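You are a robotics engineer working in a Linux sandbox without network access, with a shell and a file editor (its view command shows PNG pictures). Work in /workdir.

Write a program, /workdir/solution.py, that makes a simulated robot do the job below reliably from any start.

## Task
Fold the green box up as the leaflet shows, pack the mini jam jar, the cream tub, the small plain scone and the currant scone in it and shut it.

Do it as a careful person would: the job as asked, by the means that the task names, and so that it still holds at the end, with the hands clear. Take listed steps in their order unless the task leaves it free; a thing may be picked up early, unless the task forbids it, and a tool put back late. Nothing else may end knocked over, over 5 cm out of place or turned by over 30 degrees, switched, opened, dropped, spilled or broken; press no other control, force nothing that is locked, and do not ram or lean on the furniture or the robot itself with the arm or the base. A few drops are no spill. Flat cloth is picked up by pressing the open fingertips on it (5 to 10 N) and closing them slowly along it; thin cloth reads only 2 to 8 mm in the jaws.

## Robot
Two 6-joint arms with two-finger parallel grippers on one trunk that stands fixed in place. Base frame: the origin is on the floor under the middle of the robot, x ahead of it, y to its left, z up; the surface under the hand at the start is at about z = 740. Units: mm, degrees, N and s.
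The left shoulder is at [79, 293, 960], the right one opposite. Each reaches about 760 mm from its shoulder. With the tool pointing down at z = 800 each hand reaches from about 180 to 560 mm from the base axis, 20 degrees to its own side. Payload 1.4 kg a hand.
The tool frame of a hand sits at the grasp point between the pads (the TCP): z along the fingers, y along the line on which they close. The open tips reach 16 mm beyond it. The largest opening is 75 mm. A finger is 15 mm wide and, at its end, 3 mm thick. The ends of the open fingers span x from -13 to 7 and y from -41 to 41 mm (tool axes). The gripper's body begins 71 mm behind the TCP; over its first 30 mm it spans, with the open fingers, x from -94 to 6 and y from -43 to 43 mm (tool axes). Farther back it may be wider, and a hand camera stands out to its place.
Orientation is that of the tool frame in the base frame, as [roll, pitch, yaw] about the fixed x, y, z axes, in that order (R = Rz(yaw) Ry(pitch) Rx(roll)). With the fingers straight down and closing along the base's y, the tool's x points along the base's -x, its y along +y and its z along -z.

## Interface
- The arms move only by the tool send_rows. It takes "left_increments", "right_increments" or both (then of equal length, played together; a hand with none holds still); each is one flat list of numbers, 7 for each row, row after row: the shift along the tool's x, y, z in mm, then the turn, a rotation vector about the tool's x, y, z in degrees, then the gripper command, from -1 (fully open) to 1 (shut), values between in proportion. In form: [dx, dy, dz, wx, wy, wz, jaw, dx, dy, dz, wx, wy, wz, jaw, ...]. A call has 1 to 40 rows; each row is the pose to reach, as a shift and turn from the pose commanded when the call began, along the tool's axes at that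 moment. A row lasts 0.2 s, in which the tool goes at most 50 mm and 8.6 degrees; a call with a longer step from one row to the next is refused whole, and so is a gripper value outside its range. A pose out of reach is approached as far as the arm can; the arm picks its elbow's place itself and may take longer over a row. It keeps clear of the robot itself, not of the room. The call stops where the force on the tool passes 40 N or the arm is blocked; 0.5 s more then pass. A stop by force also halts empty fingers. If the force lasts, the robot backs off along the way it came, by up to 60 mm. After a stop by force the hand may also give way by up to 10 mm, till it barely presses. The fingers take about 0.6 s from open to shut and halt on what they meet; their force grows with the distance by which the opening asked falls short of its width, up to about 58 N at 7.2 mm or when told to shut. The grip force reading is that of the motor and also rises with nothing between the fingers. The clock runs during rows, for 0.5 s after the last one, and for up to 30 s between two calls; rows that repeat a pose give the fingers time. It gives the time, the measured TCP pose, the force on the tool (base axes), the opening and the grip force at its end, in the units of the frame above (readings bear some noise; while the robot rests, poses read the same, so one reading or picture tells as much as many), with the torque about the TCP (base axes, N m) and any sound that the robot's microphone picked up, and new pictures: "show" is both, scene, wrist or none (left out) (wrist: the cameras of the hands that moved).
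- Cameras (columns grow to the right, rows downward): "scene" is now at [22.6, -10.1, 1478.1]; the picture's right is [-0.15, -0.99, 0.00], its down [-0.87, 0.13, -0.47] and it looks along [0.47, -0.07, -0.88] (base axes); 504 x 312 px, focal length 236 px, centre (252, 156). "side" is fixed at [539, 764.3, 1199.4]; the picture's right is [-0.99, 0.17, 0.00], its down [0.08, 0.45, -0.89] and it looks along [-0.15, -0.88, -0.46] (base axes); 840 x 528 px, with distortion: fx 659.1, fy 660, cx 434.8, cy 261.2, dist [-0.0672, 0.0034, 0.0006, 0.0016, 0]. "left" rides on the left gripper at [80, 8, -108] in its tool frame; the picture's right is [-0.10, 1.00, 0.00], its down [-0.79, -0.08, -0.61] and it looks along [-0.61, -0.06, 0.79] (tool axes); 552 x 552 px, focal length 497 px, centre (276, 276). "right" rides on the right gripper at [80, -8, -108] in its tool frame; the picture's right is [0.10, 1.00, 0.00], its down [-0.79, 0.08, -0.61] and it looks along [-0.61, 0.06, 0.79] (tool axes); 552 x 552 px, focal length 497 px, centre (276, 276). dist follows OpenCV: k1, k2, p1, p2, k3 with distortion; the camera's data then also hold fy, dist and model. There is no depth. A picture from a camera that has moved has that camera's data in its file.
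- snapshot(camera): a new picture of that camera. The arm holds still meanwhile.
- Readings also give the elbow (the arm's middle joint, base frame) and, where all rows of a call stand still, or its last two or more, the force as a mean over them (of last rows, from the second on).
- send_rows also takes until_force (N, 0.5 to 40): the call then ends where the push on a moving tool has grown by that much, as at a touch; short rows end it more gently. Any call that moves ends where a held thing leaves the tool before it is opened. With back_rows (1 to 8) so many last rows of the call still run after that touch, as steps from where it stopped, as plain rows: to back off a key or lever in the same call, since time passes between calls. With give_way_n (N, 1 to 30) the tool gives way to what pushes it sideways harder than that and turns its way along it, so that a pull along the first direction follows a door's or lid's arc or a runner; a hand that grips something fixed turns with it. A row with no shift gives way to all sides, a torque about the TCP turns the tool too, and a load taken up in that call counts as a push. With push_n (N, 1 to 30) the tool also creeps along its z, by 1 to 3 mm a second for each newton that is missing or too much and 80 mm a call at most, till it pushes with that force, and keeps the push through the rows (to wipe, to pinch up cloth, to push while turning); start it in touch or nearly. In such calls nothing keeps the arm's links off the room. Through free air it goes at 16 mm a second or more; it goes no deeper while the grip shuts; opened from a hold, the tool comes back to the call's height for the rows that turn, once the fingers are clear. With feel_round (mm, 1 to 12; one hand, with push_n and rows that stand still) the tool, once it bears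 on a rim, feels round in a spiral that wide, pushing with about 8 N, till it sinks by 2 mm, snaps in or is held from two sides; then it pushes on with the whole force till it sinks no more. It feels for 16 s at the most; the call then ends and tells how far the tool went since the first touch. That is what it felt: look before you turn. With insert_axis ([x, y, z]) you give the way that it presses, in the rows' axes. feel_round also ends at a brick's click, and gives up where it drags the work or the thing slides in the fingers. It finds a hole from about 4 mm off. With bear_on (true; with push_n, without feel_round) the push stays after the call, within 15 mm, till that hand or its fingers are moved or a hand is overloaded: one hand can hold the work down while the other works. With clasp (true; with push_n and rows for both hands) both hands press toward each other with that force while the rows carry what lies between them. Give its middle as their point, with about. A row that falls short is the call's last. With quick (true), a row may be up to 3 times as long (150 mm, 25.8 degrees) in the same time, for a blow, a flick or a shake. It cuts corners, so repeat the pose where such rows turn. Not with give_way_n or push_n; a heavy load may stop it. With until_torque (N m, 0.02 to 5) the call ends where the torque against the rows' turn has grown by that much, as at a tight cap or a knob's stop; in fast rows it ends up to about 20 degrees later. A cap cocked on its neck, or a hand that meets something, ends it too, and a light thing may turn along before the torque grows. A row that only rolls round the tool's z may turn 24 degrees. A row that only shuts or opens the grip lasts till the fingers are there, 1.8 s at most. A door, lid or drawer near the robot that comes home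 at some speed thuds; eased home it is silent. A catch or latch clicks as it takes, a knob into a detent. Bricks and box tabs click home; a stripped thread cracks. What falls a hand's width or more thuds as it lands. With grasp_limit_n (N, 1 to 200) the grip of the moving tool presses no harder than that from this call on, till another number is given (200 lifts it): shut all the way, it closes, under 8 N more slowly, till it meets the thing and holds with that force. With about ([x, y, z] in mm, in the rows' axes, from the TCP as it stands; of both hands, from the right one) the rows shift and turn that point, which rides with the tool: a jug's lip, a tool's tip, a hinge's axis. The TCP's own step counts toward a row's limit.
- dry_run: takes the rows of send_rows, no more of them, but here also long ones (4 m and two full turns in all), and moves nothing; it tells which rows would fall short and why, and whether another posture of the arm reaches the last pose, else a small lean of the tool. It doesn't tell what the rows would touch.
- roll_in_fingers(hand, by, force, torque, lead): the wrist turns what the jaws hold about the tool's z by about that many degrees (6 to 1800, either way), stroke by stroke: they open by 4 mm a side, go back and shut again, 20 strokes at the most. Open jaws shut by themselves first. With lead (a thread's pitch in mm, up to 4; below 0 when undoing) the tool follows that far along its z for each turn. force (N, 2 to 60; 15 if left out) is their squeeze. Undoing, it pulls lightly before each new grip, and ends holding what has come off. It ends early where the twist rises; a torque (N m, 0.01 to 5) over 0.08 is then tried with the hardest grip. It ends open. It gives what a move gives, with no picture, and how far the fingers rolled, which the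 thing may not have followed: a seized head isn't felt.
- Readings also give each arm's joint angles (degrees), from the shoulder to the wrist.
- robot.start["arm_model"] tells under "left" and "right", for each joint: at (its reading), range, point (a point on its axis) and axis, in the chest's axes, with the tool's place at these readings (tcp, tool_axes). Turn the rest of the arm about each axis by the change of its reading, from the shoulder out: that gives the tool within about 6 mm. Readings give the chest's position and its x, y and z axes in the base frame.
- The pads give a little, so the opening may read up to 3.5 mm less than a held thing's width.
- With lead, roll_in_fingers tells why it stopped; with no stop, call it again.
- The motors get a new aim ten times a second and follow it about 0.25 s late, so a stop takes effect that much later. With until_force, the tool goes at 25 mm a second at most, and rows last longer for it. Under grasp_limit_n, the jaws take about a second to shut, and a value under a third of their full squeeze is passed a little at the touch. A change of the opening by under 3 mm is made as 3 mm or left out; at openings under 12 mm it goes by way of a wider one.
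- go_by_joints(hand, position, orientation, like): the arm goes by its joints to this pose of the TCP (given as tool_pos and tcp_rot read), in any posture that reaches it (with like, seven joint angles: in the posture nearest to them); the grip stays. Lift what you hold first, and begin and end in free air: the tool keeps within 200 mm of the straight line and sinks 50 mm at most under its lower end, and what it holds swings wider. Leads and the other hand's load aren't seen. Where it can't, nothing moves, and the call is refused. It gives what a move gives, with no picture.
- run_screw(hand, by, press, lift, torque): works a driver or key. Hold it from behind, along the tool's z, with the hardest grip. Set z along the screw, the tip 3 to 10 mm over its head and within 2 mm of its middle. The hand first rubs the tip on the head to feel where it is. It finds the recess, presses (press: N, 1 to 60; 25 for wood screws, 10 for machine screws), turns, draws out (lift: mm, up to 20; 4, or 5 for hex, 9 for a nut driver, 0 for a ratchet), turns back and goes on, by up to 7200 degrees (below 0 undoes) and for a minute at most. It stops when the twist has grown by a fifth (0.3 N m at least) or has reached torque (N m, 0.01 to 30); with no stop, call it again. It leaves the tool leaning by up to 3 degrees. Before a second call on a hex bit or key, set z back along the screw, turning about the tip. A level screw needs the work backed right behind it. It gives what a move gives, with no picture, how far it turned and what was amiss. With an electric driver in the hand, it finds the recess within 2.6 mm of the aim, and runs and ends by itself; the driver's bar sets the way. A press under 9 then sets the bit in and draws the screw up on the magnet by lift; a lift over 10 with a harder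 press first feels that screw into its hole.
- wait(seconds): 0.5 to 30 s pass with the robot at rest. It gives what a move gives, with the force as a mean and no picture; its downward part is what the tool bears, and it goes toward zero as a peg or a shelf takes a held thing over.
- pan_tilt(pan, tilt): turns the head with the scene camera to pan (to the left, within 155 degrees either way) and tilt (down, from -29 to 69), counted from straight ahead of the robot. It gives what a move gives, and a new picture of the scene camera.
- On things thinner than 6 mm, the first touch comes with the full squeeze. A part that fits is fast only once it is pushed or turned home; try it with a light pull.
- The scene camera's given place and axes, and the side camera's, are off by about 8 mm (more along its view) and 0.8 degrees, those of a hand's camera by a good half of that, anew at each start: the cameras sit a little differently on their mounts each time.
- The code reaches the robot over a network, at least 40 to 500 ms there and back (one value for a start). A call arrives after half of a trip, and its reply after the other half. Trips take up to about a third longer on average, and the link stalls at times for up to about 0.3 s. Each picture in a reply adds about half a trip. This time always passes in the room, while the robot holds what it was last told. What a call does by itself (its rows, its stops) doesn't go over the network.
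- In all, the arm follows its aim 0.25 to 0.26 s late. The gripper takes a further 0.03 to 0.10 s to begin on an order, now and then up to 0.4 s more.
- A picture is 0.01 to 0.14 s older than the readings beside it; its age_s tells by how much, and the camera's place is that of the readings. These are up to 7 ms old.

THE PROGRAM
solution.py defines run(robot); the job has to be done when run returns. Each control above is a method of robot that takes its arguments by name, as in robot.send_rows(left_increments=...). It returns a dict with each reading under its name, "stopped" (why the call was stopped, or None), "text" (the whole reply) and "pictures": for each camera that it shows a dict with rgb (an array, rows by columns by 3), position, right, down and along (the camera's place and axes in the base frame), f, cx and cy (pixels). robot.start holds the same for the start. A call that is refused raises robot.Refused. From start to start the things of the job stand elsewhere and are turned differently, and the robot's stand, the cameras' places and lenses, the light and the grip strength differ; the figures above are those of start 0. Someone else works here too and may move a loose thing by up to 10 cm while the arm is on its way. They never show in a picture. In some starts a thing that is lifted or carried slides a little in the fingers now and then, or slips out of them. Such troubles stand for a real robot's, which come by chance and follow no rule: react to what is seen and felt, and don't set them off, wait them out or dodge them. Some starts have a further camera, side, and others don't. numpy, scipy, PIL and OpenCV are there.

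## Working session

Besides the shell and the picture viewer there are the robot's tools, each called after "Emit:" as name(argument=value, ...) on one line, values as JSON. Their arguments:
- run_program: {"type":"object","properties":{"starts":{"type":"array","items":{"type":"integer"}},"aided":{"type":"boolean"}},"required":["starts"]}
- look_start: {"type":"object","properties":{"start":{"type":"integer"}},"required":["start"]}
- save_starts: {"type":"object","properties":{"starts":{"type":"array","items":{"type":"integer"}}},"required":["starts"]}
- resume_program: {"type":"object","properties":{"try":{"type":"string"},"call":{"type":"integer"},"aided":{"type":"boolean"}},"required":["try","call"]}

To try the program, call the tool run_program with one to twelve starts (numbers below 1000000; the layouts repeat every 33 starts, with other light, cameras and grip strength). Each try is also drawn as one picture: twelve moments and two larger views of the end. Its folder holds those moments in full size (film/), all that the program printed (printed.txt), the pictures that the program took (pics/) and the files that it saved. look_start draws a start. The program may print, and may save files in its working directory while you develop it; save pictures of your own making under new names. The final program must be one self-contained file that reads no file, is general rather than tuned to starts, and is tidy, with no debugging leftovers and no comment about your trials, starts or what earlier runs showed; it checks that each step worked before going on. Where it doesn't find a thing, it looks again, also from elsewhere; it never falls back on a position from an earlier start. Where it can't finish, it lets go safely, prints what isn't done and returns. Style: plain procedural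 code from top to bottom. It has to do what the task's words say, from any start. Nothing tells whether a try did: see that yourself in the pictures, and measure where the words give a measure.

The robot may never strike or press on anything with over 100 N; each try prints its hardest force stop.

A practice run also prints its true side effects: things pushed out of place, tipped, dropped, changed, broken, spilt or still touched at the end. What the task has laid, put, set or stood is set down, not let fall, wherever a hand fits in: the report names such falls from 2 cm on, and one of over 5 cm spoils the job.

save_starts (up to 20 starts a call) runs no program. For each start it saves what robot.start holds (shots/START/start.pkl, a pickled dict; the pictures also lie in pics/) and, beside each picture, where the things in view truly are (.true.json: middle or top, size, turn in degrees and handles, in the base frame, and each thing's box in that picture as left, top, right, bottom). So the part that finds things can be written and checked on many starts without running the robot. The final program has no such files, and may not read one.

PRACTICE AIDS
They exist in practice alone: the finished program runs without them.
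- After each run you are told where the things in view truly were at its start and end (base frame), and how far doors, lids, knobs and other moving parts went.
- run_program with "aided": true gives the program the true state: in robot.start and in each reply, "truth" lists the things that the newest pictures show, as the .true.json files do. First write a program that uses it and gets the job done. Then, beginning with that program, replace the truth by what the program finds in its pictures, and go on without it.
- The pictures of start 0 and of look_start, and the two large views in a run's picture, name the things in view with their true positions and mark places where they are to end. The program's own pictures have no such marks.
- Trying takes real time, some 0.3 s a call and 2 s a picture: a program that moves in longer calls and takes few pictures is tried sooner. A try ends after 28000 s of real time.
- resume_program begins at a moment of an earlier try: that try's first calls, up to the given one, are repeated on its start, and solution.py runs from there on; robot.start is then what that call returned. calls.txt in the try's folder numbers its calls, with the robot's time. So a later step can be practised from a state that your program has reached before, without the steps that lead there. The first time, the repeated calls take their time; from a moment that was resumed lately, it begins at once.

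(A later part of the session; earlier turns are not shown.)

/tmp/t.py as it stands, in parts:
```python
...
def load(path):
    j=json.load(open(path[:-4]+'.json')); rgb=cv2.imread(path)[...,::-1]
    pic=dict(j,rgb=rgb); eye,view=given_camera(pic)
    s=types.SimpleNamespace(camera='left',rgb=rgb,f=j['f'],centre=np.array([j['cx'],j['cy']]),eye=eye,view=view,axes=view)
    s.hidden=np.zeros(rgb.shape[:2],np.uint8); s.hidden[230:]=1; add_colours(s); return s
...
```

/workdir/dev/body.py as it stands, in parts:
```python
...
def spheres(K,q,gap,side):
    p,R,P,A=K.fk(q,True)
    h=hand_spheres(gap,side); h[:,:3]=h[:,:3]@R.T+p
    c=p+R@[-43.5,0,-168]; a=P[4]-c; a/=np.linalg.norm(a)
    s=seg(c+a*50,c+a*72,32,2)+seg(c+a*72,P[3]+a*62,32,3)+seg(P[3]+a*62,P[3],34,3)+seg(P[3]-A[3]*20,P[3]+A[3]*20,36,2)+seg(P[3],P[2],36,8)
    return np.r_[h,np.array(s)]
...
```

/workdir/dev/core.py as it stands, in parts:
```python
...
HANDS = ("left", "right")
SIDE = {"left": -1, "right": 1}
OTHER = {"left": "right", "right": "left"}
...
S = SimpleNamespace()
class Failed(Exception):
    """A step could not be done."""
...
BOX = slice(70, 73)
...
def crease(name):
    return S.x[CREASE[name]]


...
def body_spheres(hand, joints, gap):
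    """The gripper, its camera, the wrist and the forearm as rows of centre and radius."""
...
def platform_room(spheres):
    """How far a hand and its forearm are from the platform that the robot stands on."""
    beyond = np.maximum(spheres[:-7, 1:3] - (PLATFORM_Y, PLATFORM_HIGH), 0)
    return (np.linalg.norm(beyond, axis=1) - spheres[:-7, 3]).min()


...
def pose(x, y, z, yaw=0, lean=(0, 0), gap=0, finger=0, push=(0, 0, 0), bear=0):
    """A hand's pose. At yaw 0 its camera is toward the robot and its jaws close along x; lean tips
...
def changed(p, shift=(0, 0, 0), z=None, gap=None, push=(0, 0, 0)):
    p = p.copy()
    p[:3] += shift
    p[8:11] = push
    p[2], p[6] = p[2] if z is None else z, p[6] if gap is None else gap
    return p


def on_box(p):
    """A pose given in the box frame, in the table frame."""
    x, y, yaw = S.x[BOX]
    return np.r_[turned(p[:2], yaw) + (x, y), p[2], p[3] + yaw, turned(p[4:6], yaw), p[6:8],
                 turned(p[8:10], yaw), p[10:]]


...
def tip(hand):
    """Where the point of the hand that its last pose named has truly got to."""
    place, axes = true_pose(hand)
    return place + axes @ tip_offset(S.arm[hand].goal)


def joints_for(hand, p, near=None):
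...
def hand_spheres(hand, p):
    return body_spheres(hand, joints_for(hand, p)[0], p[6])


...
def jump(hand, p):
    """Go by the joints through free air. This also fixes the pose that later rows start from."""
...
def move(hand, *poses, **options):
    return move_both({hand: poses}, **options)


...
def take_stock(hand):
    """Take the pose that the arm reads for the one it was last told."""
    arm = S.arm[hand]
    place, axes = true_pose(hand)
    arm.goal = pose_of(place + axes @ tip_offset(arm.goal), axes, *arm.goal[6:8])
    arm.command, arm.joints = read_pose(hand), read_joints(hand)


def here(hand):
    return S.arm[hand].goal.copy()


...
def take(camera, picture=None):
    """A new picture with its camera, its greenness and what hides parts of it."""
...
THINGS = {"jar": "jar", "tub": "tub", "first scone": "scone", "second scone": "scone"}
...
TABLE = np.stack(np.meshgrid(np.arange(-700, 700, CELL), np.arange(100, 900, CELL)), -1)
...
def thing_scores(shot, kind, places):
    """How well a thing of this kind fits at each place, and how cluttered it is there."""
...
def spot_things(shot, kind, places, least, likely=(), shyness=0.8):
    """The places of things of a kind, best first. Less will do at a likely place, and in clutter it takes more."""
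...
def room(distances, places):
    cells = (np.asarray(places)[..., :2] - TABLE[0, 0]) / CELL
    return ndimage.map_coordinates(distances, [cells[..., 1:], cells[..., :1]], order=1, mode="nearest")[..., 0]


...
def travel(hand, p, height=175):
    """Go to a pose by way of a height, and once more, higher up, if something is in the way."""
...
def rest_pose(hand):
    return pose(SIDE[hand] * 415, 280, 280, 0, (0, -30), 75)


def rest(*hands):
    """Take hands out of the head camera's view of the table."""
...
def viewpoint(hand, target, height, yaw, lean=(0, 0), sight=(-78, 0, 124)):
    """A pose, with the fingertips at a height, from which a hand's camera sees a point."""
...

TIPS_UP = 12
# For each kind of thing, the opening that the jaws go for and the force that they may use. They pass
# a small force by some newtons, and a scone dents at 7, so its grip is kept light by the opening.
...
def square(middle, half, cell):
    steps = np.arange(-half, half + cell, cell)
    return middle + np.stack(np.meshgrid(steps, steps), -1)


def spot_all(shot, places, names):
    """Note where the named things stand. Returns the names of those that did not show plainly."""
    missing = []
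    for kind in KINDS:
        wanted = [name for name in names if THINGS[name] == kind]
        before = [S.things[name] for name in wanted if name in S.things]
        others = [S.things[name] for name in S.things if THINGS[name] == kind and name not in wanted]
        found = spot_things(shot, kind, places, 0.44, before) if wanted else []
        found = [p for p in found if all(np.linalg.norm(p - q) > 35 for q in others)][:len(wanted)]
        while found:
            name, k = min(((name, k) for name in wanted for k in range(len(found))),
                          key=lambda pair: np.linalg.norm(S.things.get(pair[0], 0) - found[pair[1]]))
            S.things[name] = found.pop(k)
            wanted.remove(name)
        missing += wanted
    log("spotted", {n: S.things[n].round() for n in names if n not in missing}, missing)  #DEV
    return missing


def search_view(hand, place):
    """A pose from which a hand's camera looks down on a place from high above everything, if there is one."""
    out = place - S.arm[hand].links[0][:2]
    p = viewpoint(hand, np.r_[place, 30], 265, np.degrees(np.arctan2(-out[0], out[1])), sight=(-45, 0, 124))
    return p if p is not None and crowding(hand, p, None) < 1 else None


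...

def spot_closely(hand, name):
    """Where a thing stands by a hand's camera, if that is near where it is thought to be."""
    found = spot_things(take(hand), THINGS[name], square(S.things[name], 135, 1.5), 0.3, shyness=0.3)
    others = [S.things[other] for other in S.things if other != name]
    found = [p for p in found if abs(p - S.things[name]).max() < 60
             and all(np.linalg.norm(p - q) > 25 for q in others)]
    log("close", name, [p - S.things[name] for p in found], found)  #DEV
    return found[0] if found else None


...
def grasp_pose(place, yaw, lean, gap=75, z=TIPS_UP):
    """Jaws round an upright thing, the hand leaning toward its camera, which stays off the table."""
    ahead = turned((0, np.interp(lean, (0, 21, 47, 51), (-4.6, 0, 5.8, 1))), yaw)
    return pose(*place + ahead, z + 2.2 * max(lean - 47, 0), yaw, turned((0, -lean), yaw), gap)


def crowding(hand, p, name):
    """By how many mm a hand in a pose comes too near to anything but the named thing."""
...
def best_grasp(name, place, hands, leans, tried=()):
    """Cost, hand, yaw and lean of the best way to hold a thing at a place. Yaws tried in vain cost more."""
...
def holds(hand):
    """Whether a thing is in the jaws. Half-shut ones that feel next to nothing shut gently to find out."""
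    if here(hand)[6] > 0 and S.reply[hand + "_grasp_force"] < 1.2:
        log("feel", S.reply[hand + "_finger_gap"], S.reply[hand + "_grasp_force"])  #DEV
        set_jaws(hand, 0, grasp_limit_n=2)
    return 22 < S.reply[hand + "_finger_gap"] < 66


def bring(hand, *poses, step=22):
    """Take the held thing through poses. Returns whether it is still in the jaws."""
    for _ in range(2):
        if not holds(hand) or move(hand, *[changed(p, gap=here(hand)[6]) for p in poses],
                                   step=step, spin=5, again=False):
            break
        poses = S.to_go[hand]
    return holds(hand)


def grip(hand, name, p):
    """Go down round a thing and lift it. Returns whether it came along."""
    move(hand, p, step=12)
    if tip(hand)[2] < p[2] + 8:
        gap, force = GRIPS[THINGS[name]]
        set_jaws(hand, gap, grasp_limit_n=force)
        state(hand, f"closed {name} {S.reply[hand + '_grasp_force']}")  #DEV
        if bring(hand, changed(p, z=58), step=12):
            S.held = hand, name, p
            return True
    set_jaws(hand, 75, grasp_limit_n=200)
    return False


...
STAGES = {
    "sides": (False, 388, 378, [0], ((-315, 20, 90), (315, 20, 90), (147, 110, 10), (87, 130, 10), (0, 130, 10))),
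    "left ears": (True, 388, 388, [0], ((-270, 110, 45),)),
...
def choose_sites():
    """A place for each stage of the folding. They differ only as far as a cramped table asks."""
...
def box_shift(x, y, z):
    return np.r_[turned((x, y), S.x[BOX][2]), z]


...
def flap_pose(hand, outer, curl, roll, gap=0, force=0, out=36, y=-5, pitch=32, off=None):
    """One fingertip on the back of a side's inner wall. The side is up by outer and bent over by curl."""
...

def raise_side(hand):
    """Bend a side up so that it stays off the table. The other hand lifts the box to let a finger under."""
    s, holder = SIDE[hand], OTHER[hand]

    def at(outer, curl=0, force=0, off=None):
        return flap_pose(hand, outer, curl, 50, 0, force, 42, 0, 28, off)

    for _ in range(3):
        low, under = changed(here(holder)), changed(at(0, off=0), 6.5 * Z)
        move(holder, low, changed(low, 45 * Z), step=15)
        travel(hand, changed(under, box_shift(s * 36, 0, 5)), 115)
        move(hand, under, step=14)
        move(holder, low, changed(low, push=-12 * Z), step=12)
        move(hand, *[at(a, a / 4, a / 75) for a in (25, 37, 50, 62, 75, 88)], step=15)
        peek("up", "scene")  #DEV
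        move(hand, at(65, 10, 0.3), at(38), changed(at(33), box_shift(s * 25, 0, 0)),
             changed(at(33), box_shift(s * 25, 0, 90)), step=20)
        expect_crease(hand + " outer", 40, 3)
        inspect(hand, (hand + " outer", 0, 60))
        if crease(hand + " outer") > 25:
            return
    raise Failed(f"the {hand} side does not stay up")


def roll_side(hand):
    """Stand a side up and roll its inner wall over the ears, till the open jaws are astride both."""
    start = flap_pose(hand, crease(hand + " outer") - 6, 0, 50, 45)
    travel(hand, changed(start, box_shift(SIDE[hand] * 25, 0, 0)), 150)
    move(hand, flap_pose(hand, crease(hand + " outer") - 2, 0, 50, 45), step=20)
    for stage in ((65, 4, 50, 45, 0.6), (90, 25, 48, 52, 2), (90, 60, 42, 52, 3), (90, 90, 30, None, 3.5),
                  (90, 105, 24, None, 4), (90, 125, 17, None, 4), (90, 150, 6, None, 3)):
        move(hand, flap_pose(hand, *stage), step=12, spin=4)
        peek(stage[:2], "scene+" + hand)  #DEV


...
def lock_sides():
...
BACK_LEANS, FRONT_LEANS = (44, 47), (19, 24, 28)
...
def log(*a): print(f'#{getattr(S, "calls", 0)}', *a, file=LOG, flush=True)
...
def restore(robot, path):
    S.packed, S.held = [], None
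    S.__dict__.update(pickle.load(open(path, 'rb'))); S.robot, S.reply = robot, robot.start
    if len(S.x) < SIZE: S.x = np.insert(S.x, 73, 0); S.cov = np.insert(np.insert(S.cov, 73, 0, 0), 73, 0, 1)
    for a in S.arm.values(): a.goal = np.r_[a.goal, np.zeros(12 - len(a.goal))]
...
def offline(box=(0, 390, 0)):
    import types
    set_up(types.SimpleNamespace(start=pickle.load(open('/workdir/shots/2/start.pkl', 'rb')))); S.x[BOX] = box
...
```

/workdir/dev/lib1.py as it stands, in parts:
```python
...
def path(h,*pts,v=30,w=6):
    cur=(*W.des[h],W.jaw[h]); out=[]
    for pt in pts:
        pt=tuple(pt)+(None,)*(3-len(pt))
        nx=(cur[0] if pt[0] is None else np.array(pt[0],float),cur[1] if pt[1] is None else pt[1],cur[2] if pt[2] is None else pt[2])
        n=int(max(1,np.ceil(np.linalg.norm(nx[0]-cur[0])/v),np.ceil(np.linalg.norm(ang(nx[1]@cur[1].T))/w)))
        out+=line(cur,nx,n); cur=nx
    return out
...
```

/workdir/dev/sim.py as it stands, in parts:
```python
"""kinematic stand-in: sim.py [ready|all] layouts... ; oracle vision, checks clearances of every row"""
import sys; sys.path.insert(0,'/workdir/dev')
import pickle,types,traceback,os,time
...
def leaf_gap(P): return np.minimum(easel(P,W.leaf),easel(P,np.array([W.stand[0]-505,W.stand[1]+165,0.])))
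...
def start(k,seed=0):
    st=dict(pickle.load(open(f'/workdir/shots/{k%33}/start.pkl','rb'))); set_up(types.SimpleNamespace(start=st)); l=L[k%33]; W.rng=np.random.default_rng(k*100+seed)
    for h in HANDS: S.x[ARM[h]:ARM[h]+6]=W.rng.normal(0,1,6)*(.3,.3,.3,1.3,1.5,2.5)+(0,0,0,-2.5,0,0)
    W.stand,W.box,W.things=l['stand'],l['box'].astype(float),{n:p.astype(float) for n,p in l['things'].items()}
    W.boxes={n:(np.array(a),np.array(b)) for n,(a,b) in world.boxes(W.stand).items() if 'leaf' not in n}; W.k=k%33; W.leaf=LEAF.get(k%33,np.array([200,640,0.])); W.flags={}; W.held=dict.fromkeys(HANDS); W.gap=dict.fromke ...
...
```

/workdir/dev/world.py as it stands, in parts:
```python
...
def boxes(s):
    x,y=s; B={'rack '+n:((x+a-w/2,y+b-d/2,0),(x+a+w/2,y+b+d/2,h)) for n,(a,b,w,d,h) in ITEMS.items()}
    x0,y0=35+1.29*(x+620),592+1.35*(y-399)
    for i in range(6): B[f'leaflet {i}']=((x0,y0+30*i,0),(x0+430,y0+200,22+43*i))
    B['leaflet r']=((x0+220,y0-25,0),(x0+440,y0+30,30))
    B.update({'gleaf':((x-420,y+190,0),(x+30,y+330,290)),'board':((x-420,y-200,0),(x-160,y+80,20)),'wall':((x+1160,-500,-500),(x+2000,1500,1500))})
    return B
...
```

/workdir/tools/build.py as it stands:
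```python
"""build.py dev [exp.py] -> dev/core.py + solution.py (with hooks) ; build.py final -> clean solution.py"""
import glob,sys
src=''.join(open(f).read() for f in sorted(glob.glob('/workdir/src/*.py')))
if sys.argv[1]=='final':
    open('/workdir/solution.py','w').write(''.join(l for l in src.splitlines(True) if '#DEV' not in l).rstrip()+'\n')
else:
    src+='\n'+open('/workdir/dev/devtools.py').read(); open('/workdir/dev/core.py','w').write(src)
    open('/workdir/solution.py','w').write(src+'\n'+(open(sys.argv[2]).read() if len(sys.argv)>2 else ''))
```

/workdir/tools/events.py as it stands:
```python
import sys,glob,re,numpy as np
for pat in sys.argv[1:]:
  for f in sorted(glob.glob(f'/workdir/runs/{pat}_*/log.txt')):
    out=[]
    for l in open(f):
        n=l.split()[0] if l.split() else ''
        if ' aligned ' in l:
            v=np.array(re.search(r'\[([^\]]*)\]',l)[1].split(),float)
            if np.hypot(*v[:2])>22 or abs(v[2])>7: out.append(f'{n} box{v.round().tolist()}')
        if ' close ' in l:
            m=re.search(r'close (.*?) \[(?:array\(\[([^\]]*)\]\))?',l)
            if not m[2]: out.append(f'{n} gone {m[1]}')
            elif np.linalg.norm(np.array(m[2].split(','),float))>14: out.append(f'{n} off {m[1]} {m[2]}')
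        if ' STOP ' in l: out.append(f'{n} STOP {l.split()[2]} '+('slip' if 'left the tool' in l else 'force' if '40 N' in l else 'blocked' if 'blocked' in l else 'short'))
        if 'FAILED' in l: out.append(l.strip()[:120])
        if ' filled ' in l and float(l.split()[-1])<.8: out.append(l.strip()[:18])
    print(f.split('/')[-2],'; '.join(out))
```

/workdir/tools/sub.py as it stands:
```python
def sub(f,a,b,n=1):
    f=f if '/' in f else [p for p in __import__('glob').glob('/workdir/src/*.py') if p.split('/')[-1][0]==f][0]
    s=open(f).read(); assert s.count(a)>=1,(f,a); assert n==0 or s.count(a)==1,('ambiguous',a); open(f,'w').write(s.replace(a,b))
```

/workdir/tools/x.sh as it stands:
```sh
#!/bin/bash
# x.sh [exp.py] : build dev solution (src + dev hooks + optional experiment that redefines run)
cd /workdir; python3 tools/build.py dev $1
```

```bash
cd /workdir && cat > dev/t_side.py <<'E'
import sys; sys.path.insert(0,'/workdir/dev')
import sim; from core import *; import core as C
sim.start(29); W=sim.W
for bx in (-135,-150,-165,-180):
  S.x[BOX]=(bx,378,0)
  for roll,pitch,app in ((50,28,36),(50,28,28),(42,28,28),(36,28,28),(30,28,28),(36,20,28),(36,35,28)):
    out=[]
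    def at(outer,curl=0,force=0,off=None,r=roll): return flap_pose('left',outer,curl,r,0,force,42,0,pitch,off)
    under=changed(at(0,off=0),6.5*Z)
    for p in (changed(under,box_shift(-app,0,5)),changed(at(33,r=50),box_shift(-25,0,0)),changed(flap_pose('left',34,0,50,45),box_shift(-25,0,0))):
        j,m=joints_for('left',p); sp=body_spheres('left',j,p[6])
        v=min(((np.linalg.norm(np.maximum(np.maximum(lo-sp[:,:3],sp[:,:3]-hi),0),axis=1)-sp[:,3]).min(),n) for n,(lo,hi) in W.boxes.items())
        out.append(f'{v[0]:.0f} {v[1][5:]} m{m:.0f} plat{platform_room(sp):.0f}')
    print(bx,roll,pitch,app,out)
E
python3 dev/t_side.py
```

```text
-135 50 28 36 ['2 fir m34 plat59', '45 fir m33 plat59', '24 fir m32 plat49']
-135 50 28 28 ['3 fir m34 plat59', '45 fir m33 plat59', '24 fir m32 plat49']
-135 42 28 28 ['27 chimney m40 plat59', '45 fir m33 plat59', '24 fir m32 plat49']
-135 36 28 28 ['39 chimney m45 plat59', '45 fir m33 plat59', '24 fir m32 plat49']
-135 30 28 28 ['51 chimney m49 plat59', '45 fir m33 plat59', '24 fir m32 plat49']
-135 36 20 28 ['31 roof m48 plat70', '24 roof m37 plat70', '24 fir m32 plat49']
-135 36 35 28 ['38 chimney m42 plat51', '47 chimney m31 plat51', '24 fir m32 plat49']
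-150 50 28 36 ['-8 chimney m34 plat59', '37 chimney m34 plat59', '16 chimney m32 plat49']
-150 50 28 28 ['0 chimney m34 plat59', '37 chimney m34 plat59', '16 chimney m32 plat49']
-150 42 28 28 ['14 chimney m40 plat59', '37 chimney m34 plat59', '16 chimney m32 plat49']
-150 36 28 28 ['26 chimney m45 plat59', '37 chimney m34 plat59', '16 chimney m32 plat49']
-150 30 28 28 ['38 chimney m50 plat59', '37 chimney m34 plat59', '16 chimney m32 plat49']
-150 36 20 28 ['26 roof m48 plat70', '23 roof m37 plat70', '16 chimney m32 plat49']
-150 36 35 28 ['26 chimney m42 plat51', '37 chimney m31 plat51', '16 chimney m32 plat49']
-165 50 28 36 ['-17 chimney m34 plat59', '27 chimney m34 plat59', '4 chimney m32 plat49']
-165 50 28 28 ['-14 chimney m34 plat59', '27 chimney m34 plat59', '4 chimney m32 plat49']
-165 42 28 28 ['2 chimney m40 plat59', '27 chimney m34 plat59', '4 chimney m32 plat49']
-165 36 28 28 ['14 chimney m45 plat59', '27 chimney m34 plat59', '4 chimney m32 plat49']
-165 30 28 28 ['25 chimney m49 plat59', '27 chimney m34 plat59', '4 chimney m32 plat49']
-165 36 20 28 ['14 chimney m48 plat70', '22 roof m33 plat70', '4 chimney m32 plat49']
-165 36 35 28 ['14 chimney m41 plat51', '28 chimney m31 plat51', '4 chimney m32 plat49']
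-180 50 28 36 ['-20 fir m35 plat59', '19 chimney m34 plat59', '-5 chimney m32 plat49']
-180 50 28 28 ['-20 chimney m35 plat59', '19 chimney m34 plat59', '-5 chimney m32 plat49']
-180 42 28 28 ['-8 chimney m40 plat59', '19 chimney m34 plat59', '-5 chimney m32 plat49']
-180 36 28 28 ['3 chimney m44 plat59', '19 chimney m34 plat59', '-5 chimney m32 plat49']
-180 30 28 28 ['13 chimney m49 plat59', '19 chimney m34 plat59', '-5 chimney m32 plat49']
-180 36 20 28 ['2 chimney m49 plat70', '18 chimney m30 plat70', '-5 chimney m32 plat49']
-180 36 35 28 ['4 chimney m41 plat51', '22 chimney m31 plat51', '-5 chimney m32 plat49']
```

```bash
cd /workdir && ls dev tools; sed -n 1,60p dev/data.py; sed -n 1,75p src/d_see.py
```

```text
dev:
__pycache__
bench.py
body.py
core.py
data.py
devtools.py
fake.py
half.txt
kin.py
layouts.pkl
leaf.pkl
lib0.py
lib1.py
lights.py
looks.pkl
maps.pkl
maps.py
mk_layouts.py
mk_leaf.py
mk_looks.py
mk_maps.py
overlay.py
r_study.py
showmap.py
sim.py
study_base.pkl
study_wb.pkl
study_wb2.pkl
t_find.py
t_green.py
t_seat.py
t_second.py
t_second2.py
t_side.py
t_sites.py
t_study.py
t_tips.py
vis0.py
world.py

tools:
build.py
cal.py
cal2.py
cal3.py
ends.py
events.py
f.sh
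fitall.py
geo.py
grips.py
kp.py
l.sh
last.sh
leafmove.py
leafwhen.py
lg.sh
ll.sh
mont.py
mv.py
outl.py
sub.py
t.py
top.py
x.sh
import json,glob,pickle,os,types,sys
sys.path.insert(0,'/workdir/dev')
from core import *
STARTS=sorted(map(int,os.listdir('/workdir/shots')))
def load(k,cam=None):
    st=pickle.load(open(f'/workdir/shots/{k}/start.pkl','rb')); set_up(types.SimpleNamespace(start=st)); T={}
    for f in glob.glob(f'/workdir/shots/{k}/pics/*{cam or ""}.true.json'):
        d=json.load(open(f)); d=d if isinstance(d,list) else d['things']
        for t in d: t['xy']=np.array([-t['centre'][1],t['centre'][0]]) if 'centre' in t else None; T[t['name']]=t
    return st,T
def grid(ims,cols,out='/workdir/view/a.png'):
    ims=list(ims)
    while len(ims)%cols: ims.append(0*ims[0])
    cv2.imwrite(out,np.vstack([np.hstack(ims[i:i+cols]) for i in range(0,len(ims),cols)]))
# ---------------------------------------------------------------- seeing the box

def given_camera(picture):
    view = Rotation.from_matrix(np.array([picture[k] for k in ("right", "down", "along")]).T)
    return TABLE_AXES @ (np.array(picture["position"]) - TABLE_ORIGIN), TABLE_AXES @ view.as_matrix()


def project(shot, points):
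    local = (points - shot.eye) @ shot.view
    return local[..., :2] / np.maximum(local[..., 2:], 1) * shot.f + shot.centre


def rays(shot, pixels):
    flat = (np.asarray(pixels, float) - shot.centre) / shot.f
    return np.concatenate([flat, np.ones_like(flat[..., :1])], -1) @ shot.view.T


def sample(image, pixels, outside=0.0):
    return ndimage.map_coordinates(image, [pixels[..., 1] - 0.5, pixels[..., 0] - 0.5], np.float32,
                                   order=1, cval=outside)


def aim_camera(shot):
    """Set a picture's camera by the estimate, and how its place and turn depend on the estimate."""
    slope = np.zeros((6, SIZE))
    if shot.camera == "scene":
        shot.eye, shot.view = shot.given[0] + S.x[HEAD][:3], turn(S.x[HEAD][3:]) @ shot.given[1]
        slope[:, HEAD] = np.eye(6)
    else:
        errors, (offset, view) = arm_errors(shot.camera), S.arm[shot.camera].mount
        place, axes, points, joint_axes, frames = chain(shot.camera, shot.joints, errors)
        shot.eye, shot.view = place + axes @ (offset + errors[26:29]), axes @ turn(errors[29:]) @ view
        turns = np.r_[joint_axes, [X, Y]]
        shifts = np.radians(np.cross(turns, shot.eye - np.r_[points, points[:1], points[:1]]))
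        own = slope[:, ARM[shot.camera]:ARM[shot.camera] + 32]
        own[:, [0, 1, 2, 3, 4, 5, 24, 25]] = np.c_[shifts, turns].T
        own[:3, 6:24] = np.hstack([np.eye(3), *frames[:5]])
        own[:3, 26:29] = own[3:, 29:] = axes
    shot.slope = slope


def cover(shot, mask, spheres):
    depths = (spheres[:, :3] - shot.eye) @ shot.view[:, 2]
    for centre, radius, depth in zip(project(shot, spheres[:, :3]), spheres[:, 3], depths):
        if depth > radius and abs(centre).max() < 3000:
            stretch = np.sqrt(1 + np.sum(((centre - shot.centre) / shot.f) ** 2))
            cv2.circle(mask, np.int32(centre).tolist(), int(radius * shot.f / depth * stretch), 1, -1)


def robot_mask(shot):
    """Where the robot's own parts hide the table in a picture."""
    mask = np.zeros(shot.rgb.shape[:2], np.uint8)
    for hand in HANDS:
        gap = S.reply[hand + "_finger_gap"]
        if hand != shot.camera:
            cover(shot, mask, body_spheres(hand, link_angles(hand), gap) + (0, 0, 0, 6))
            continue
        place, axes = true_pose(hand)
        parts = [[(8, y, z) for y in (-47, 47) for z in (-64, -80)] + [(-94, -47, -64), (-94, 47, -64)]]
        for s in (-1, 1):
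            parts.append([(x, s * (gap / 2 + y), z) for x, thick, z in
                          ((8, 3, 16), (-5, 3, 16), (8, 25, -50), (8, 25, -66), (-94, 25, -50))
                          for y in (0, thick)])
        for part in parts:
            hull = cv2.convexHull(np.int32(project(shot, place + np.array(part) @ axes.T)))
            cv2.fillConvexPoly(mask, hull, 1)
            cv2.polylines(mask, [hull], True, 1, 14 if S.arm[hand].mounted else 50)
    return mask


def steady_picture(camera):
    """A picture taken once the arm has stopped swinging, which takes longer when it is stretched out."""
    if camera != "scene" and read_joints(camera)[2] < 65:
        call("wait", seconds=1.2)
    for _ in range(6):
```

```bash
cd /workdir && python3 - <<'E'
import sys; sys.path.insert(0,'tools')
from sub import sub
s=open('src/f_carry.py').read()
a=s.index('def spot_all('); b=s.index('def search_view(')
s=s[:a]+'''def spot_all(shot, places, names):
    """Note where the named things stand. One that was seen before is looked for only so far from there as
    it may have been moved. Returns the names of those that did not show plainly."""
    missing = list(names)
    for kind in {THINGS[name] for name in names}:
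        alike = [name for name in THINGS if THINGS[name] == kind]
        for p in spot_things(shot, kind, places, 0.44, [S.things[name] for name in alike if name in S.things]):
            away = {name: np.linalg.norm(S.things[name] - p) if name in S.things else STRAY for name in alike}
            near = [name for name in alike if name in missing and away[name] <= STRAY]
            if near and all(away[name] > 35 for name in alike if name not in missing):
                name = min(near, key=away.get)
                S.things[name] = p
                missing.remove(name)
    log("spotted", {n: S.things[n].round() for n in names if n not in missing}, missing)  #DEV
    return missing


'''+s[b:]
a=s.index('def search_view('); b=s.index('def spot_closely(')
s=s[:a]+'''def search(spots, missing):
    """Look down on one spot after another with a hand's camera, from high above everything, till the
    missing things have shown. Returns the names of those that have not."""
    for spot in spots:
        hand = "left" if spot[0] < 0 else "right"
        out = spot - S.arm[hand].links[0][:2]
        p = viewpoint(hand, np.r_[spot, 30], 265, np.degrees(np.arctan2(-out[0], out[1])), sight=(-45, 0, 124))
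        if missing and p is not None and crowding(hand, p, None) < 1:
            rest(OTHER[hand])
            travel(hand, p, 280)
            missing = spot_all(take(hand), square(spot, 240, 3), missing)
    return missing


def find_things(names):
    """Find things with the head camera. The hands' cameras look for those that do not show: where they
    last were, where the head sees something like them, and then all over the table."""
    rest()
    shot = take("scene")
    missing = spot_all(shot, TABLE, names)
    missing = search([S.things[name] for name in missing if name in S.things], missing)
    if missing:
        S.things = {name: place for name, place in S.things.items() if name not in missing}
        hints = [p for name in missing for p in spot_things(shot, THINGS[name], TABLE, 0.15)
                 if all(np.linalg.norm(p - q) > 35 for q in S.things.values())]
        missing = search(hints + [np.array([x, y]) for x in (-520, -320, -110, 110, 320, 480)
                                  for y in (280, 440, 600)], missing)
    if missing:
        raise Failed(f"the {missing[0]} is not to be seen")
    rest()


'''+s[b:]
open('src/f_carry.py','w').write(s)
sub('f','TIPS_UP = 12\n','TIPS_UP, STRAY = 12, 130\n')
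sub('f','''        poses = S.to_go[hand]
    return holds(hand)
''','''        poses = S.to_go[hand]
    if S.held and not holds(hand):
        S.things[S.held[1]], S.held = tip(hand)[:2], None
    return holds(hand)
''')
sub('f','''        if bring(hand, changed(p, z=58), step=12):''','''        if holds(hand) and S.reply[hand + "_finger_gap"] > 33 and bring(hand, changed(p, z=58), step=12):''')
# cramped sides
sub('g','''def raise_side(hand):
''','''def low_lean(hand):
    """How far a hand may lean out while it is low beside the box."""
    return 50 if room(S.air_room, on_box(pose(SIDE[hand] * 315, 20, 0))) > 70 else 34


def raise_side(hand):
''')
sub('g','''    s, holder = SIDE[hand], OTHER[hand]

    def at(outer, curl=0, force=0, off=None):
        return flap_pose(hand, outer, curl, 50, 0, force, 42, 0, 28, off)

    for _ in range(3):
        low, under = changed(here(holder)), changed(at(0, off=0), 6.5 * Z)
''','''    s, holder = SIDE[hand], OTHER[hand]

    def at(outer, curl=0, force=0, off=None, lean=50):
        return flap_pose(hand, outer, curl, lean, 0, force, 42, 0, 28, off)

    for _ in range(3):
        low, under = changed(here(holder)), changed(at(0, off=0, lean=low_lean(hand)), 6.5 * Z)
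''')
sub('g','''    start = flap_pose(hand, crease(hand + " outer") - 6, 0, 50, 45)
''','''    start = flap_pose(hand, crease(hand + " outer") - 6, 0, (low_lean(hand) + 50) / 2, 45)
''')
sub('f','''((-315, 20, 90), (315, 20, 90), (147, 110, 10), (87, 130, 10), (0, 130, 10))),''','''
              ((-315, 20, 90), (315, 20, 90), (175, 140, 15), (147, 110, 10), (87, 130, 10), (0, 130, 10))),''')
sub('f','''[0], 
''','''[0],
''')
E
sed -n '/^STAGES/,/^}/p' src/f_carry.py; cat dev/t_sites.py; grep -n "def restore" -A14 dev/devtools.py; grep -n "search_view" -r src dev/*.py exp/lib.py | grep -v core.py
```

```text
STAGES = {
    "sides": (False, 388, 378, [0],
              ((-315, 20, 90), (315, 20, 90), (175, 140, 15), (147, 110, 10), (87, 130, 10), (0, 130, 10))),
    "left ears": (True, 388, 388, [0], ((-270, 110, 45),)),
    "first ear": (True, 400, 320, [0, -10, -20], ((200, 145, 20), (250, 155, 20), (320, 135, 15))),
    "front wall": (True, 400, 395, [0], ()),
}
import sys,pickle; sys.path.insert(0,'/workdir/dev')
from core import *
offline(); M=pickle.load(open('/workdir/dev/maps.pkl','rb'))
import time
for k,m in M.items():
    S.__dict__.update(m); t=time.time(); choose_sites(); print(k,[tuple(v.astype(int).tolist()) for v in S.sites.values()],round(time.time()-t,1))
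32:def restore(robot, path):
33-    S.packed, S.held = [], None
34-    S.__dict__.update(pickle.load(open(path, 'rb'))); S.robot, S.reply = robot, robot.start
35-    if len(S.x) < SIZE: S.x = np.insert(S.x, 73, 0); S.cov = np.insert(np.insert(S.cov, 73, 0, 0), 73, 0, 1)
36-    for a in S.arm.values(): a.goal = np.r_[a.goal, np.zeros(12 - len(a.goal))]
37-def fold_state(**angles):
38-    x = S.x.copy()
39-    for k, v in angles.items():
40-        for n in CREASE:
41-            if n == k.replace('_', ' ') or n.endswith(' ' + k.replace('_', ' ')) and k not in ('front', 'back'): x[CREASE[n]] = v
42-    return x
43-_G = np.array([(a, b, 0) for a in np.arange(-240, 241, 5.) for b in np.arange(-127, 310, 5.)]); _K = panel_at(_G); _G, _K = np.r_[_G[_K >= 0], EDGE_POINT], np.r_[_K[_K >= 0], EDGE_PANEL]
44-def panel_cloud(x):
45-    R, t = panel_frames(x); return np.einsum('nij,nj->ni', R[_K], _G) + t[_K]
46-def spheres_at(h, p):
```

```bash
cd /workdir && python3 - <<'E'
import sys; sys.path.insert(0,'tools')
from sub import sub
sub('f','''    if S.held and not holds(hand):
        S.things[S.held[1]], S.held = tip(hand)[:2], None
    return holds(hand)
''','''    kept = holds(hand)
    if S.held and not kept:
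        S.things[S.held[1]], S.held = tip(hand)[:2], None
    return kept
''')
E
tools/x.sh; cat > dev/t_sites2.py <<'E'
import sys,pickle,glob; sys.path.insert(0,'/workdir/dev')
from core import *
offline()
for f in sorted(glob.glob('/workdir/runs/1[01][2571]_*/cal.pkl'),key=lambda f:int(f.split('start')[1].split('/')[0])%33):
    st=pickle.load(open(f,'rb')); S.__dict__.update(st); old=dict(S.sites); choose_sites(); k=int(f.split('start')[1].split('/')[0])
    S.x[BOX]=S.sites['sides']; r=[round(float(room(S.air_room, on_box(pose(s * 315, 20, 0))))) for s in (-1,1)]
    if k%33 in(29,21) or min(r)<85 or any(abs(old[n]-S.sites[n]).max()>0 for n in old): print(k%33,f[14:27],old['sides'],[tuple(v.astype(int).tolist()) for v in S.sites.values()],r)
E
python3 dev/t_sites2.py
```

```text
21 101_start417/ [ 75. 388.   0.] [(75, 378, 0), (75, 388, 0), (45, 395, -10), (45, 400, 0)] [85, 130]
21 107_start681/ [ 70. 388.   0.] [(70, 388, 0), (70, 388, 0), (45, 400, -10), (45, 400, 0)] [87, 128]
21 101_start450/ [ 80. 388.   0.] [(80, 383, 0), (80, 388, 0), (50, 400, -10), (50, 400, 0)] [89, 128]
29 117_start689/ [-135.  378.    0.] [(-150, 378, 0), (-195, 388, 0), (-240, 375, -20), (-240, 395, 0)] [59, 83]
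29 115_start722/ [-90. 378.   0.] [(-150, 378, 0), (-180, 388, 0), (-240, 380, -20), (-240, 395, 0)] [51, 88]
29 101_start425/ [-85. 378.   0.] [(-145, 378, 0), (-175, 388, 0), (-240, 385, -20), (-240, 395, 0)] [49, 91]
29 101_start458/ [-100.  378.    0.] [(100, 378, 0), (-185, 388, 0), (-240, 350, -10), (-240, 395, 0)] [220, 93]
29 115_start689/ [-135.  378.    0.] [(-150, 378, 0), (-195, 388, 0), (-240, 375, -20), (-240, 395, 0)] [59, 83]
```

```bash
cd /workdir && python3 - <<'E'
import sys; sys.path.insert(0,'tools')
from sub import sub
sub('f','(147, 110, 10), (87, 130, 10), (0, 130, 10))','(147, 110, 10), (87, 155, 10), (0, 165, 10))')
E
tools/x.sh; python3 dev/t_sites2.py; cat > exp/e23.py <<'E'
def run(robot):
    restore(robot, '/workdir/runs/117_start689/lock_sides.pkl')
    for h in HANDS: take_stock(h)
    for h in HANDS: S.arm[h].goal[6] = 75
    move('left', changed(here('left'), z=200))
    for h in HANDS: jump(h, rest_pose(h))
    S.things['first scone'] = np.array([-519., 638])
    global spot_things
    plain = spot_things
    def spot_things(shot, kind, places, least, likely=(), shyness=0.8):
        fit, clutter = thing_scores(shot, kind, places)
        for p in plain(shot, kind, places, 0.1, likely, 0.3):
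            k = np.linalg.norm(places - p, axis=2) < 6
            log('CAND', shot.camera, p, round(fit[k].max(), 2), round(clutter[k].mean(), 2))
        return plain(shot, kind, places, least, likely, shyness)
    find_things(['first scone'])
    log('RES', S.things)
    for leans in (BACK_LEANS, FRONT_LEANS, (5, 14, 32, 42)): log('BEST', best_grasp('first scone', S.things['first scone'], HANDS, leans))
E
tools/x.sh exp/e23.py
```

```text
21 101_start417/ [ 75. 388.   0.] [(75, 378, 0), (75, 388, 0), (45, 395, -10), (45, 400, 0)] [85, 130]
21 107_start681/ [ 70. 388.   0.] [(70, 388, 0), (70, 388, 0), (45, 400, -10), (45, 400, 0)] [87, 128]
21 101_start450/ [ 80. 388.   0.] [(80, 383, 0), (80, 388, 0), (50, 400, -10), (50, 400, 0)] [89, 128]
29 117_start689/ [-135.  378.    0.] [(-150, 378, 0), (-195, 388, 0), (-240, 375, -20), (-240, 395, 0)] [59, 83]
29 115_start722/ [-90. 378.   0.] [(-150, 378, 0), (-180, 388, 0), (-240, 380, -20), (-240, 395, 0)] [51, 88]
29 101_start425/ [-85. 378.   0.] [(-145, 378, 0), (-175, 388, 0), (-240, 385, -20), (-240, 395, 0)] [49, 91]
29 101_start458/ [-100.  378.    0.] [(-160, 378, 0), (-190, 388, 0), (-240, 350, -10), (-240, 395, 0)] [53, 97]
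29 115_start689/ [-135.  378.    0.] [(-150, 378, 0), (-195, 388, 0), (-240, 375, -20), (-240, 395, 0)] [59, 83]
```

Emit:
resume_program(try="117_start689", call=399, aided=true)

```text
start 689: the program ran to its end; ended at 948 s after 4 calls; force stops 0; side effects: gb chimney tipped; gb chimney was pushed out of place; picture: runs/118_start689/film.png
truly, at the start (base frame, mm): green box middle [471.0, 192.0, 742.0], turned -47.0 degrees; mini jam jar middle [352.0, -271.0, 761.0], turned -131.0 degrees; green box inside top [474.0, 195.0, 744.0], turned -47.0 degrees; cream tub middle [219.0, 62.0, 757.0], turned 8.0 degrees; small plain scone middle [273.0, 431.0, 758.0], turned -168.0 degrees; currant scone middle [447.0, 449.0, 758.0], turned 175.0 degrees; green box front wall middle [402.0, 128.0, 743.0], turned to 0.0 degrees (shut 90.0, open 0.0); striped candy cane middle [299.0, 534.0, 786.0], turned -90.0 degrees; green box left inner wall middle [329.0, 345.0, 742.0], turned to 0.1 degrees (shut 90.0, open 0.0); green box left wall top middle [353.0, 319.0, 742.0], turned to 0.1 degrees (shut 90.0, open 0.0); green box left front ear middle [316.0, 222.0, 742.0], turned to -0.0 degrees (shut 90.0, open 0.0); gingerbread chimney middle [399.0, 537.0, 784.0], turned -90.0 degrees; green box left outer wall middle [378.0, 292.0, 742.0], turned to 0.2 degrees (shut 90.0, open 0.0); green box right front ear middle [490.0, 35.0, 744.0], turned to 1.2 degrees (shut 90.0, open 0.0); pointed fir biscuit middle [349.0, 572.0, 791.0], turned -90.0 degrees; green box left back ear middle [453.0, 349.0, 742.0], turned to 0.2 degrees (shut 90.0, open 0.0)
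truly, at the end (base frame, mm): green box middle [387.0, 149.0, 741.0], turned -90.0 degrees; mini jam jar middle [352.0, -271.0, 761.0], turned -131.0 degrees; green box inside top [391.0, 149.0, 743.0], turned -90.0 degrees; cream tub middle [312.0, -417.0, 757.0], turned 165.0 degrees; small plain scone middle [564.0, 547.0, 758.0], turned 159.0 degrees; currant scone middle [408.0, -364.0, 758.0], turned 92.0 degrees; striped candy cane middle [299.0, 534.0, 786.0], turned -90.0 degrees; green box left lid wing middle [446.0, 266.0, 868.0], turned to 0.1 degrees (shut 90.0, open 0.0); pointed fir biscuit middle [349.0, 572.0, 791.0], turned -90.0 degrees; green box left wall top middle [386.0, 249.0, 808.0], turned to 80.9 degrees (shut 90.0, open 0.0); gingerbread chimney middle [396.0, 483.0, 762.0], turned 87.0 degrees; green box left front ear middle [352.0, 249.0, 774.0], turned to 89.6 degrees (shut 90.0, open 0.0); green box left outer wall middle [386.0, 253.0, 775.0], turned to 89.6 degrees (shut 90.0, open 0.0); gingerbread fence middle [299.0, 618.0, 770.0], turned -90.0 degrees; green box left inner wall middle [386.0, 246.0, 776.0], turned to 98.4 degrees (shut 90.0, open 0.0); green box tuck flap middle [444.0, 150.0, 957.0], turned to 0.1 degrees (shut 90.0, open 0.0)
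truly, parts that move: green box front wall turns from 90 (shut) to 0 (open) degrees: 0 at the start, 0 to 159.3 on the way, 89.1 at the end; green box left inner wall turns from 90 (shut) to 0 (open) degrees: 0.1 at the start, 0 to 111 on the way, 98.4 at the end; green box left wall top turns from 90 (shut) to 0 (open) degrees: 0.1 at the start, 0 to 98.1 on the way, 80.9 at the end; green box left front ear turns from 90 (shut) to 0 (open) degrees: -0 at the start, -71.2 to 172 on the way, 89.6 at the end; green box left outer wall turns from 90 (shut) to 0 (open) degrees: 0.2 at the start, -0.1 to 90.4 on the way, 89.6 at the end; green box right front ear turns from 90 (shut) to 0 (open) degrees: 1.2 at the start, -71.2 to 172 on the way, 89.5 at the end; green box left back ear turns from 90 (shut) to 0 (open) degrees: 0.2 at the start, 0.2 to 172 on the way, 89.6 at the end; green box back wall turns from 90 (shut) to 0 (open) degrees: 0.1 at the start, -0.1 to 92.2 on the way, 90.4 at the end
```

```bash
cd /workdir && cut -c1-200 runs/118_start689/log.txt | head -30
```

```text
#394 CAND scene [369.8 405.8] 0.73 0.0
#394 CAND scene [-483.4  402.6] 0.82 0.17
#394 CAND scene [-540.8  569.8] 0.79 0.19
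#394 CAND scene [-593.9  479.1] 0.39 0.54
#394 spotted {'first scone': array([-541.,  570.])} []
#394 RES {'jar': array([271.8, 347.9]), 'tub': array([417.1, 308.5]), 'first scone': array([-540.8,  569.8]), 'second scone': array([368.9, 406.2])}
#394 BEST (np.float64(31.717959316756883), 'left', np.float64(70.2838139126001), 47)
#394 BEST (np.float64(30.88356677762825), 'left', np.float64(70.2838139126001), 28)
#394 BEST (np.float64(30.095468810697703), 'left', np.float64(70.2838139126001), 32)
```

```bash
cd /workdir && python3 tools/events.py 102 107 115 | cut -c1-220; grep -H " there " runs/{102,107,115,117}_*/log.txt | awk '{a=$(NF-1); b=$NF; if (a<=0.66*(b>0.45?b:0.45)) print}' | cut -c1-100
```

```text
102_start660 #255 box[8.0, -22.0, 0.0]
102_start661 #433 filled 0.0952
102_start662 
102_start663 
102_start664 #319 STOP carry/bring slip; #326 filled 0.0
102_start665 #250 box[2.0, -25.0, 0.0]
102_start666 
102_start667 #128 STOP fold_first_ear/draw_up_ear force; #382 filled 0.0476
102_start668 
102_start669 
102_start670 #140 STOP fold_first_ear/draw_up_ear force
102_start671 
107_start672 
107_start673 #182 STOP fold_front_wall/travel short; #416 filled 0.1428
107_start674 
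107_start675 
107_start676 
107_start677 
107_start678 #420 FAILED <run_path>.Failed: the first scone could not be picked up ['run:2242', 'pack:2008', 'pack_next:1977', 'pick:
107_start679 
107_start680 
107_start681 #176 STOP fold_front_wall/sweep force
107_start682 
107_start683 
115_start684 
115_start685 
115_start686 
115_start687 
115_start688 
115_start689 #85 STOP carry/bring slip
115_start690 
115_start691 
115_start692 
115_start711 
115_start716 
115_start722 
runs/102_start660/log.txt:#79 there second scone 0.0 0.03
runs/102_start664/log.txt:#331 there jar -0.03 0.2
runs/102_start670/log.txt:#367 there first scone -0.01 0.02
runs/107_start682/log.txt:#50 there first scone 0.02 0.08
runs/115_start685/log.txt:#35 there first scone -0.04 0.12
runs/115_start687/log.txt:#38 there tub 0.0 0.14
runs/115_start711/log.txt:#378 there first scone -0.05 0.22
runs/115_start716/log.txt:#350 there second scone -0.0 0.07
runs/117_start2113/log.txt:#377 there second scone 0.01 0.01
runs/117_start2120/log.txt:#366 there second scone -0.0 0.05
runs/117_start683/log.txt:#51 there jar 0.0 0.0
runs/117_start689/log.txt:#399 there first scone 0.0 0.04
```

```bash
cd /workdir && tools/x.sh; cat > dev/t_tight.py <<'E'
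"""grasps of things left close to the gingerbread stand or the leaflet: true clearance of the chosen grasp"""
import sys,pickle,glob,os; sys.path.insert(0,'/workdir/dev')
os.environ['OMP_NUM_THREADS']=os.environ['OPENBLAS_NUM_THREADS']='1'
from core import *; import core as C, world, sim
L=sim.L
def boxgap(P,lo,hi): return np.linalg.norm(np.maximum(np.maximum(np.array(lo)-P,P-np.array(hi)),0),axis=1)
def one(f):
    offline(); st=pickle.load(open(f,'rb')); S.__dict__.update(st); k=int(f.split('start')[1].split('/')[0])%33
    sx,sy=L[k]['stand']; B={n:b for n,b in world.boxes((sx,sy)).items() if 'leaf' not in n and n!='wall'}
    sim.W.leaf=sim.LEAF.get(k,np.array([200,640,0.])); sim.W.stand=(sx,sy)
    rng=np.random.default_rng(k); out=[]; S.things={}
    while len(out)<6:
        q=np.array([sx,sy])+rng.uniform((40,-190),(190,190)); g=boxgap(np.r_[q,0][None],*B['rack rack'])[0]-24
        if not 12<g<45 or q[1]<S.table_front+40 or sim.leaf_gap(np.r_[q,0][None])[0]<40: continue
        cost,hand,yaw,lean=min(best_grasp('first scone',q,['left'],[l]) for l in (5,14,22,32,42,47,51))
        if np.isinf(cost): out.append((k,*(q-(sx,sy)).round(),round(g),999,0,0,0,'none')); continue
        worst=[]
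        for z in (12,35,58):
            p=grasp_pose(q,yaw,lean,z=z); sp=hand_spheres(hand,p)
            worst+=[((boxgap(sp[:,:3],*b)-sp[:,3]).min(),n) for n,b in B.items()]+[((sim.leaf_gap(sp)-sp[:,3]).min(),'leaf')]
        v,n=min(worst); out.append((k,*(q-(sx,sy)).round(),round(g),round(cost),round(yaw),lean,round(v),n))
    return out
if __name__=='__main__':
    import multiprocessing as M
    fs={int(f.split('start')[1].split('/')[0])%33:f for r in (102,107,115) for f in glob.glob(f'/workdir/runs/{r}_*/cal.pkl')}
    with M.Pool(2) as P: R=sum(P.map(one,[fs[k] for k in sorted(fs)]),[])
    v=np.array([r[7] for r in R]); print(len(R),'none',sum(r[8]=='none' for r in R),'<0',(v<0).sum(),'<-5',(v<-5).sum(),'<4',(v<4).sum())
    for r in R:
        if r[7]<0: print(*r)
E
time python3 dev/t_tight.py
```

```text
198 none 0 <0 18 <-5 6 <4 27
2 88.0 161.0 17 33 53 42 -1 rack gable
4 80.0 163.0 19 31 68 42 -2 rack rack
6 141.0 -65.0 12 1 16 22 -12 rack cane
6 41.0 182.0 38 4 19 22 -9 rack gable
7 110.0 159.0 15 31 55 42 -3 rack rack
10 143.0 130.0 16 10 33 42 -2 rack rack
19 103.0 162.0 18 29 14 47 -3 rack gable
19 87.0 158.0 14 30 36 47 -12 rack gable
20 101.0 -163.0 19 6 89 47 -3 rack rack
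20 85.0 -162.0 18 9 91 47 -4 rack rack
20 90.0 -156.0 12 13 90 47 -8 rack cane
22 95.0 158.0 14 30 36 47 -5 rack gable
25 52.0 162.0 18 30 62 32 -10 rack gable
27 84.0 168.0 24 38 37 42 -5 rack gable
27 137.0 150.0 20 22 -7 32 -4 rack chimney
29 44.0 172.0 28 36 73 42 -1 rack gable
32 64.0 -165.0 21 6 112 47 -12 rack cane
32 47.0 161.0 17 26 89 47 -5 rack rack
real	0m19.547s
user	0m37.283s
sys	0m0.135s
```

```bash
cd /workdir && cp src/f_carry.py /tmp/f0.py && python3 - <<'E'
import sys; sys.path.insert(0,'tools')
from sub import sub
sub('f','''    return sum(max((spheres[:len(gap), 3] - gap).max(), 0) for gap in gaps)
''','''    depths = [np.maximum(spheres[:len(gap), 3] - gap, 0) for gap in gaps]
    return sum(depth.max() + 3 * depth.mean() for depth in depths)
''')
E
tools/x.sh; python3 dev/t_tight.py
```

```text
198 none 0 <0 21 <-5 7 <4 30
1 62.0 170.0 26 47 65 47 -2 rack gable
2 88.0 161.0 17 53 53 42 -1 rack gable
4 80.0 163.0 19 49 68 42 -2 rack rack
6 141.0 -65.0 12 1 16 22 -12 rack cane
6 41.0 182.0 38 4 19 22 -9 rack gable
10 143.0 130.0 16 11 33 42 -2 rack rack
11 62.0 163.0 19 49 82 47 -4 rack rack
12 50.0 166.0 22 49 83 47 -1 rack rack
19 103.0 162.0 18 36 14 47 -3 rack gable
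19 87.0 158.0 14 46 36 47 -12 rack gable
20 101.0 -163.0 19 6 89 47 -3 rack rack
20 85.0 -162.0 18 9 91 47 -4 rack rack
20 90.0 -156.0 12 14 90 47 -8 rack cane
22 95.0 158.0 14 46 61 47 -5 rack rack
25 52.0 162.0 18 50 62 32 -10 rack gable
26 76.0 159.0 15 53 85 47 -6 rack rack
27 84.0 168.0 24 48 37 42 -5 rack gable
29 44.0 172.0 28 57 73 42 -1 rack gable
30 54.0 177.0 33 48 60 47 -1 rack gable
32 64.0 -165.0 21 6 112 47 -12 rack cane
32 47.0 161.0 17 28 89 47 -5 rack rack
```

```bash
cd /workdir && cp /tmp/f0.py src/f_carry.py && tools/x.sh
```

```text
(no output)
```

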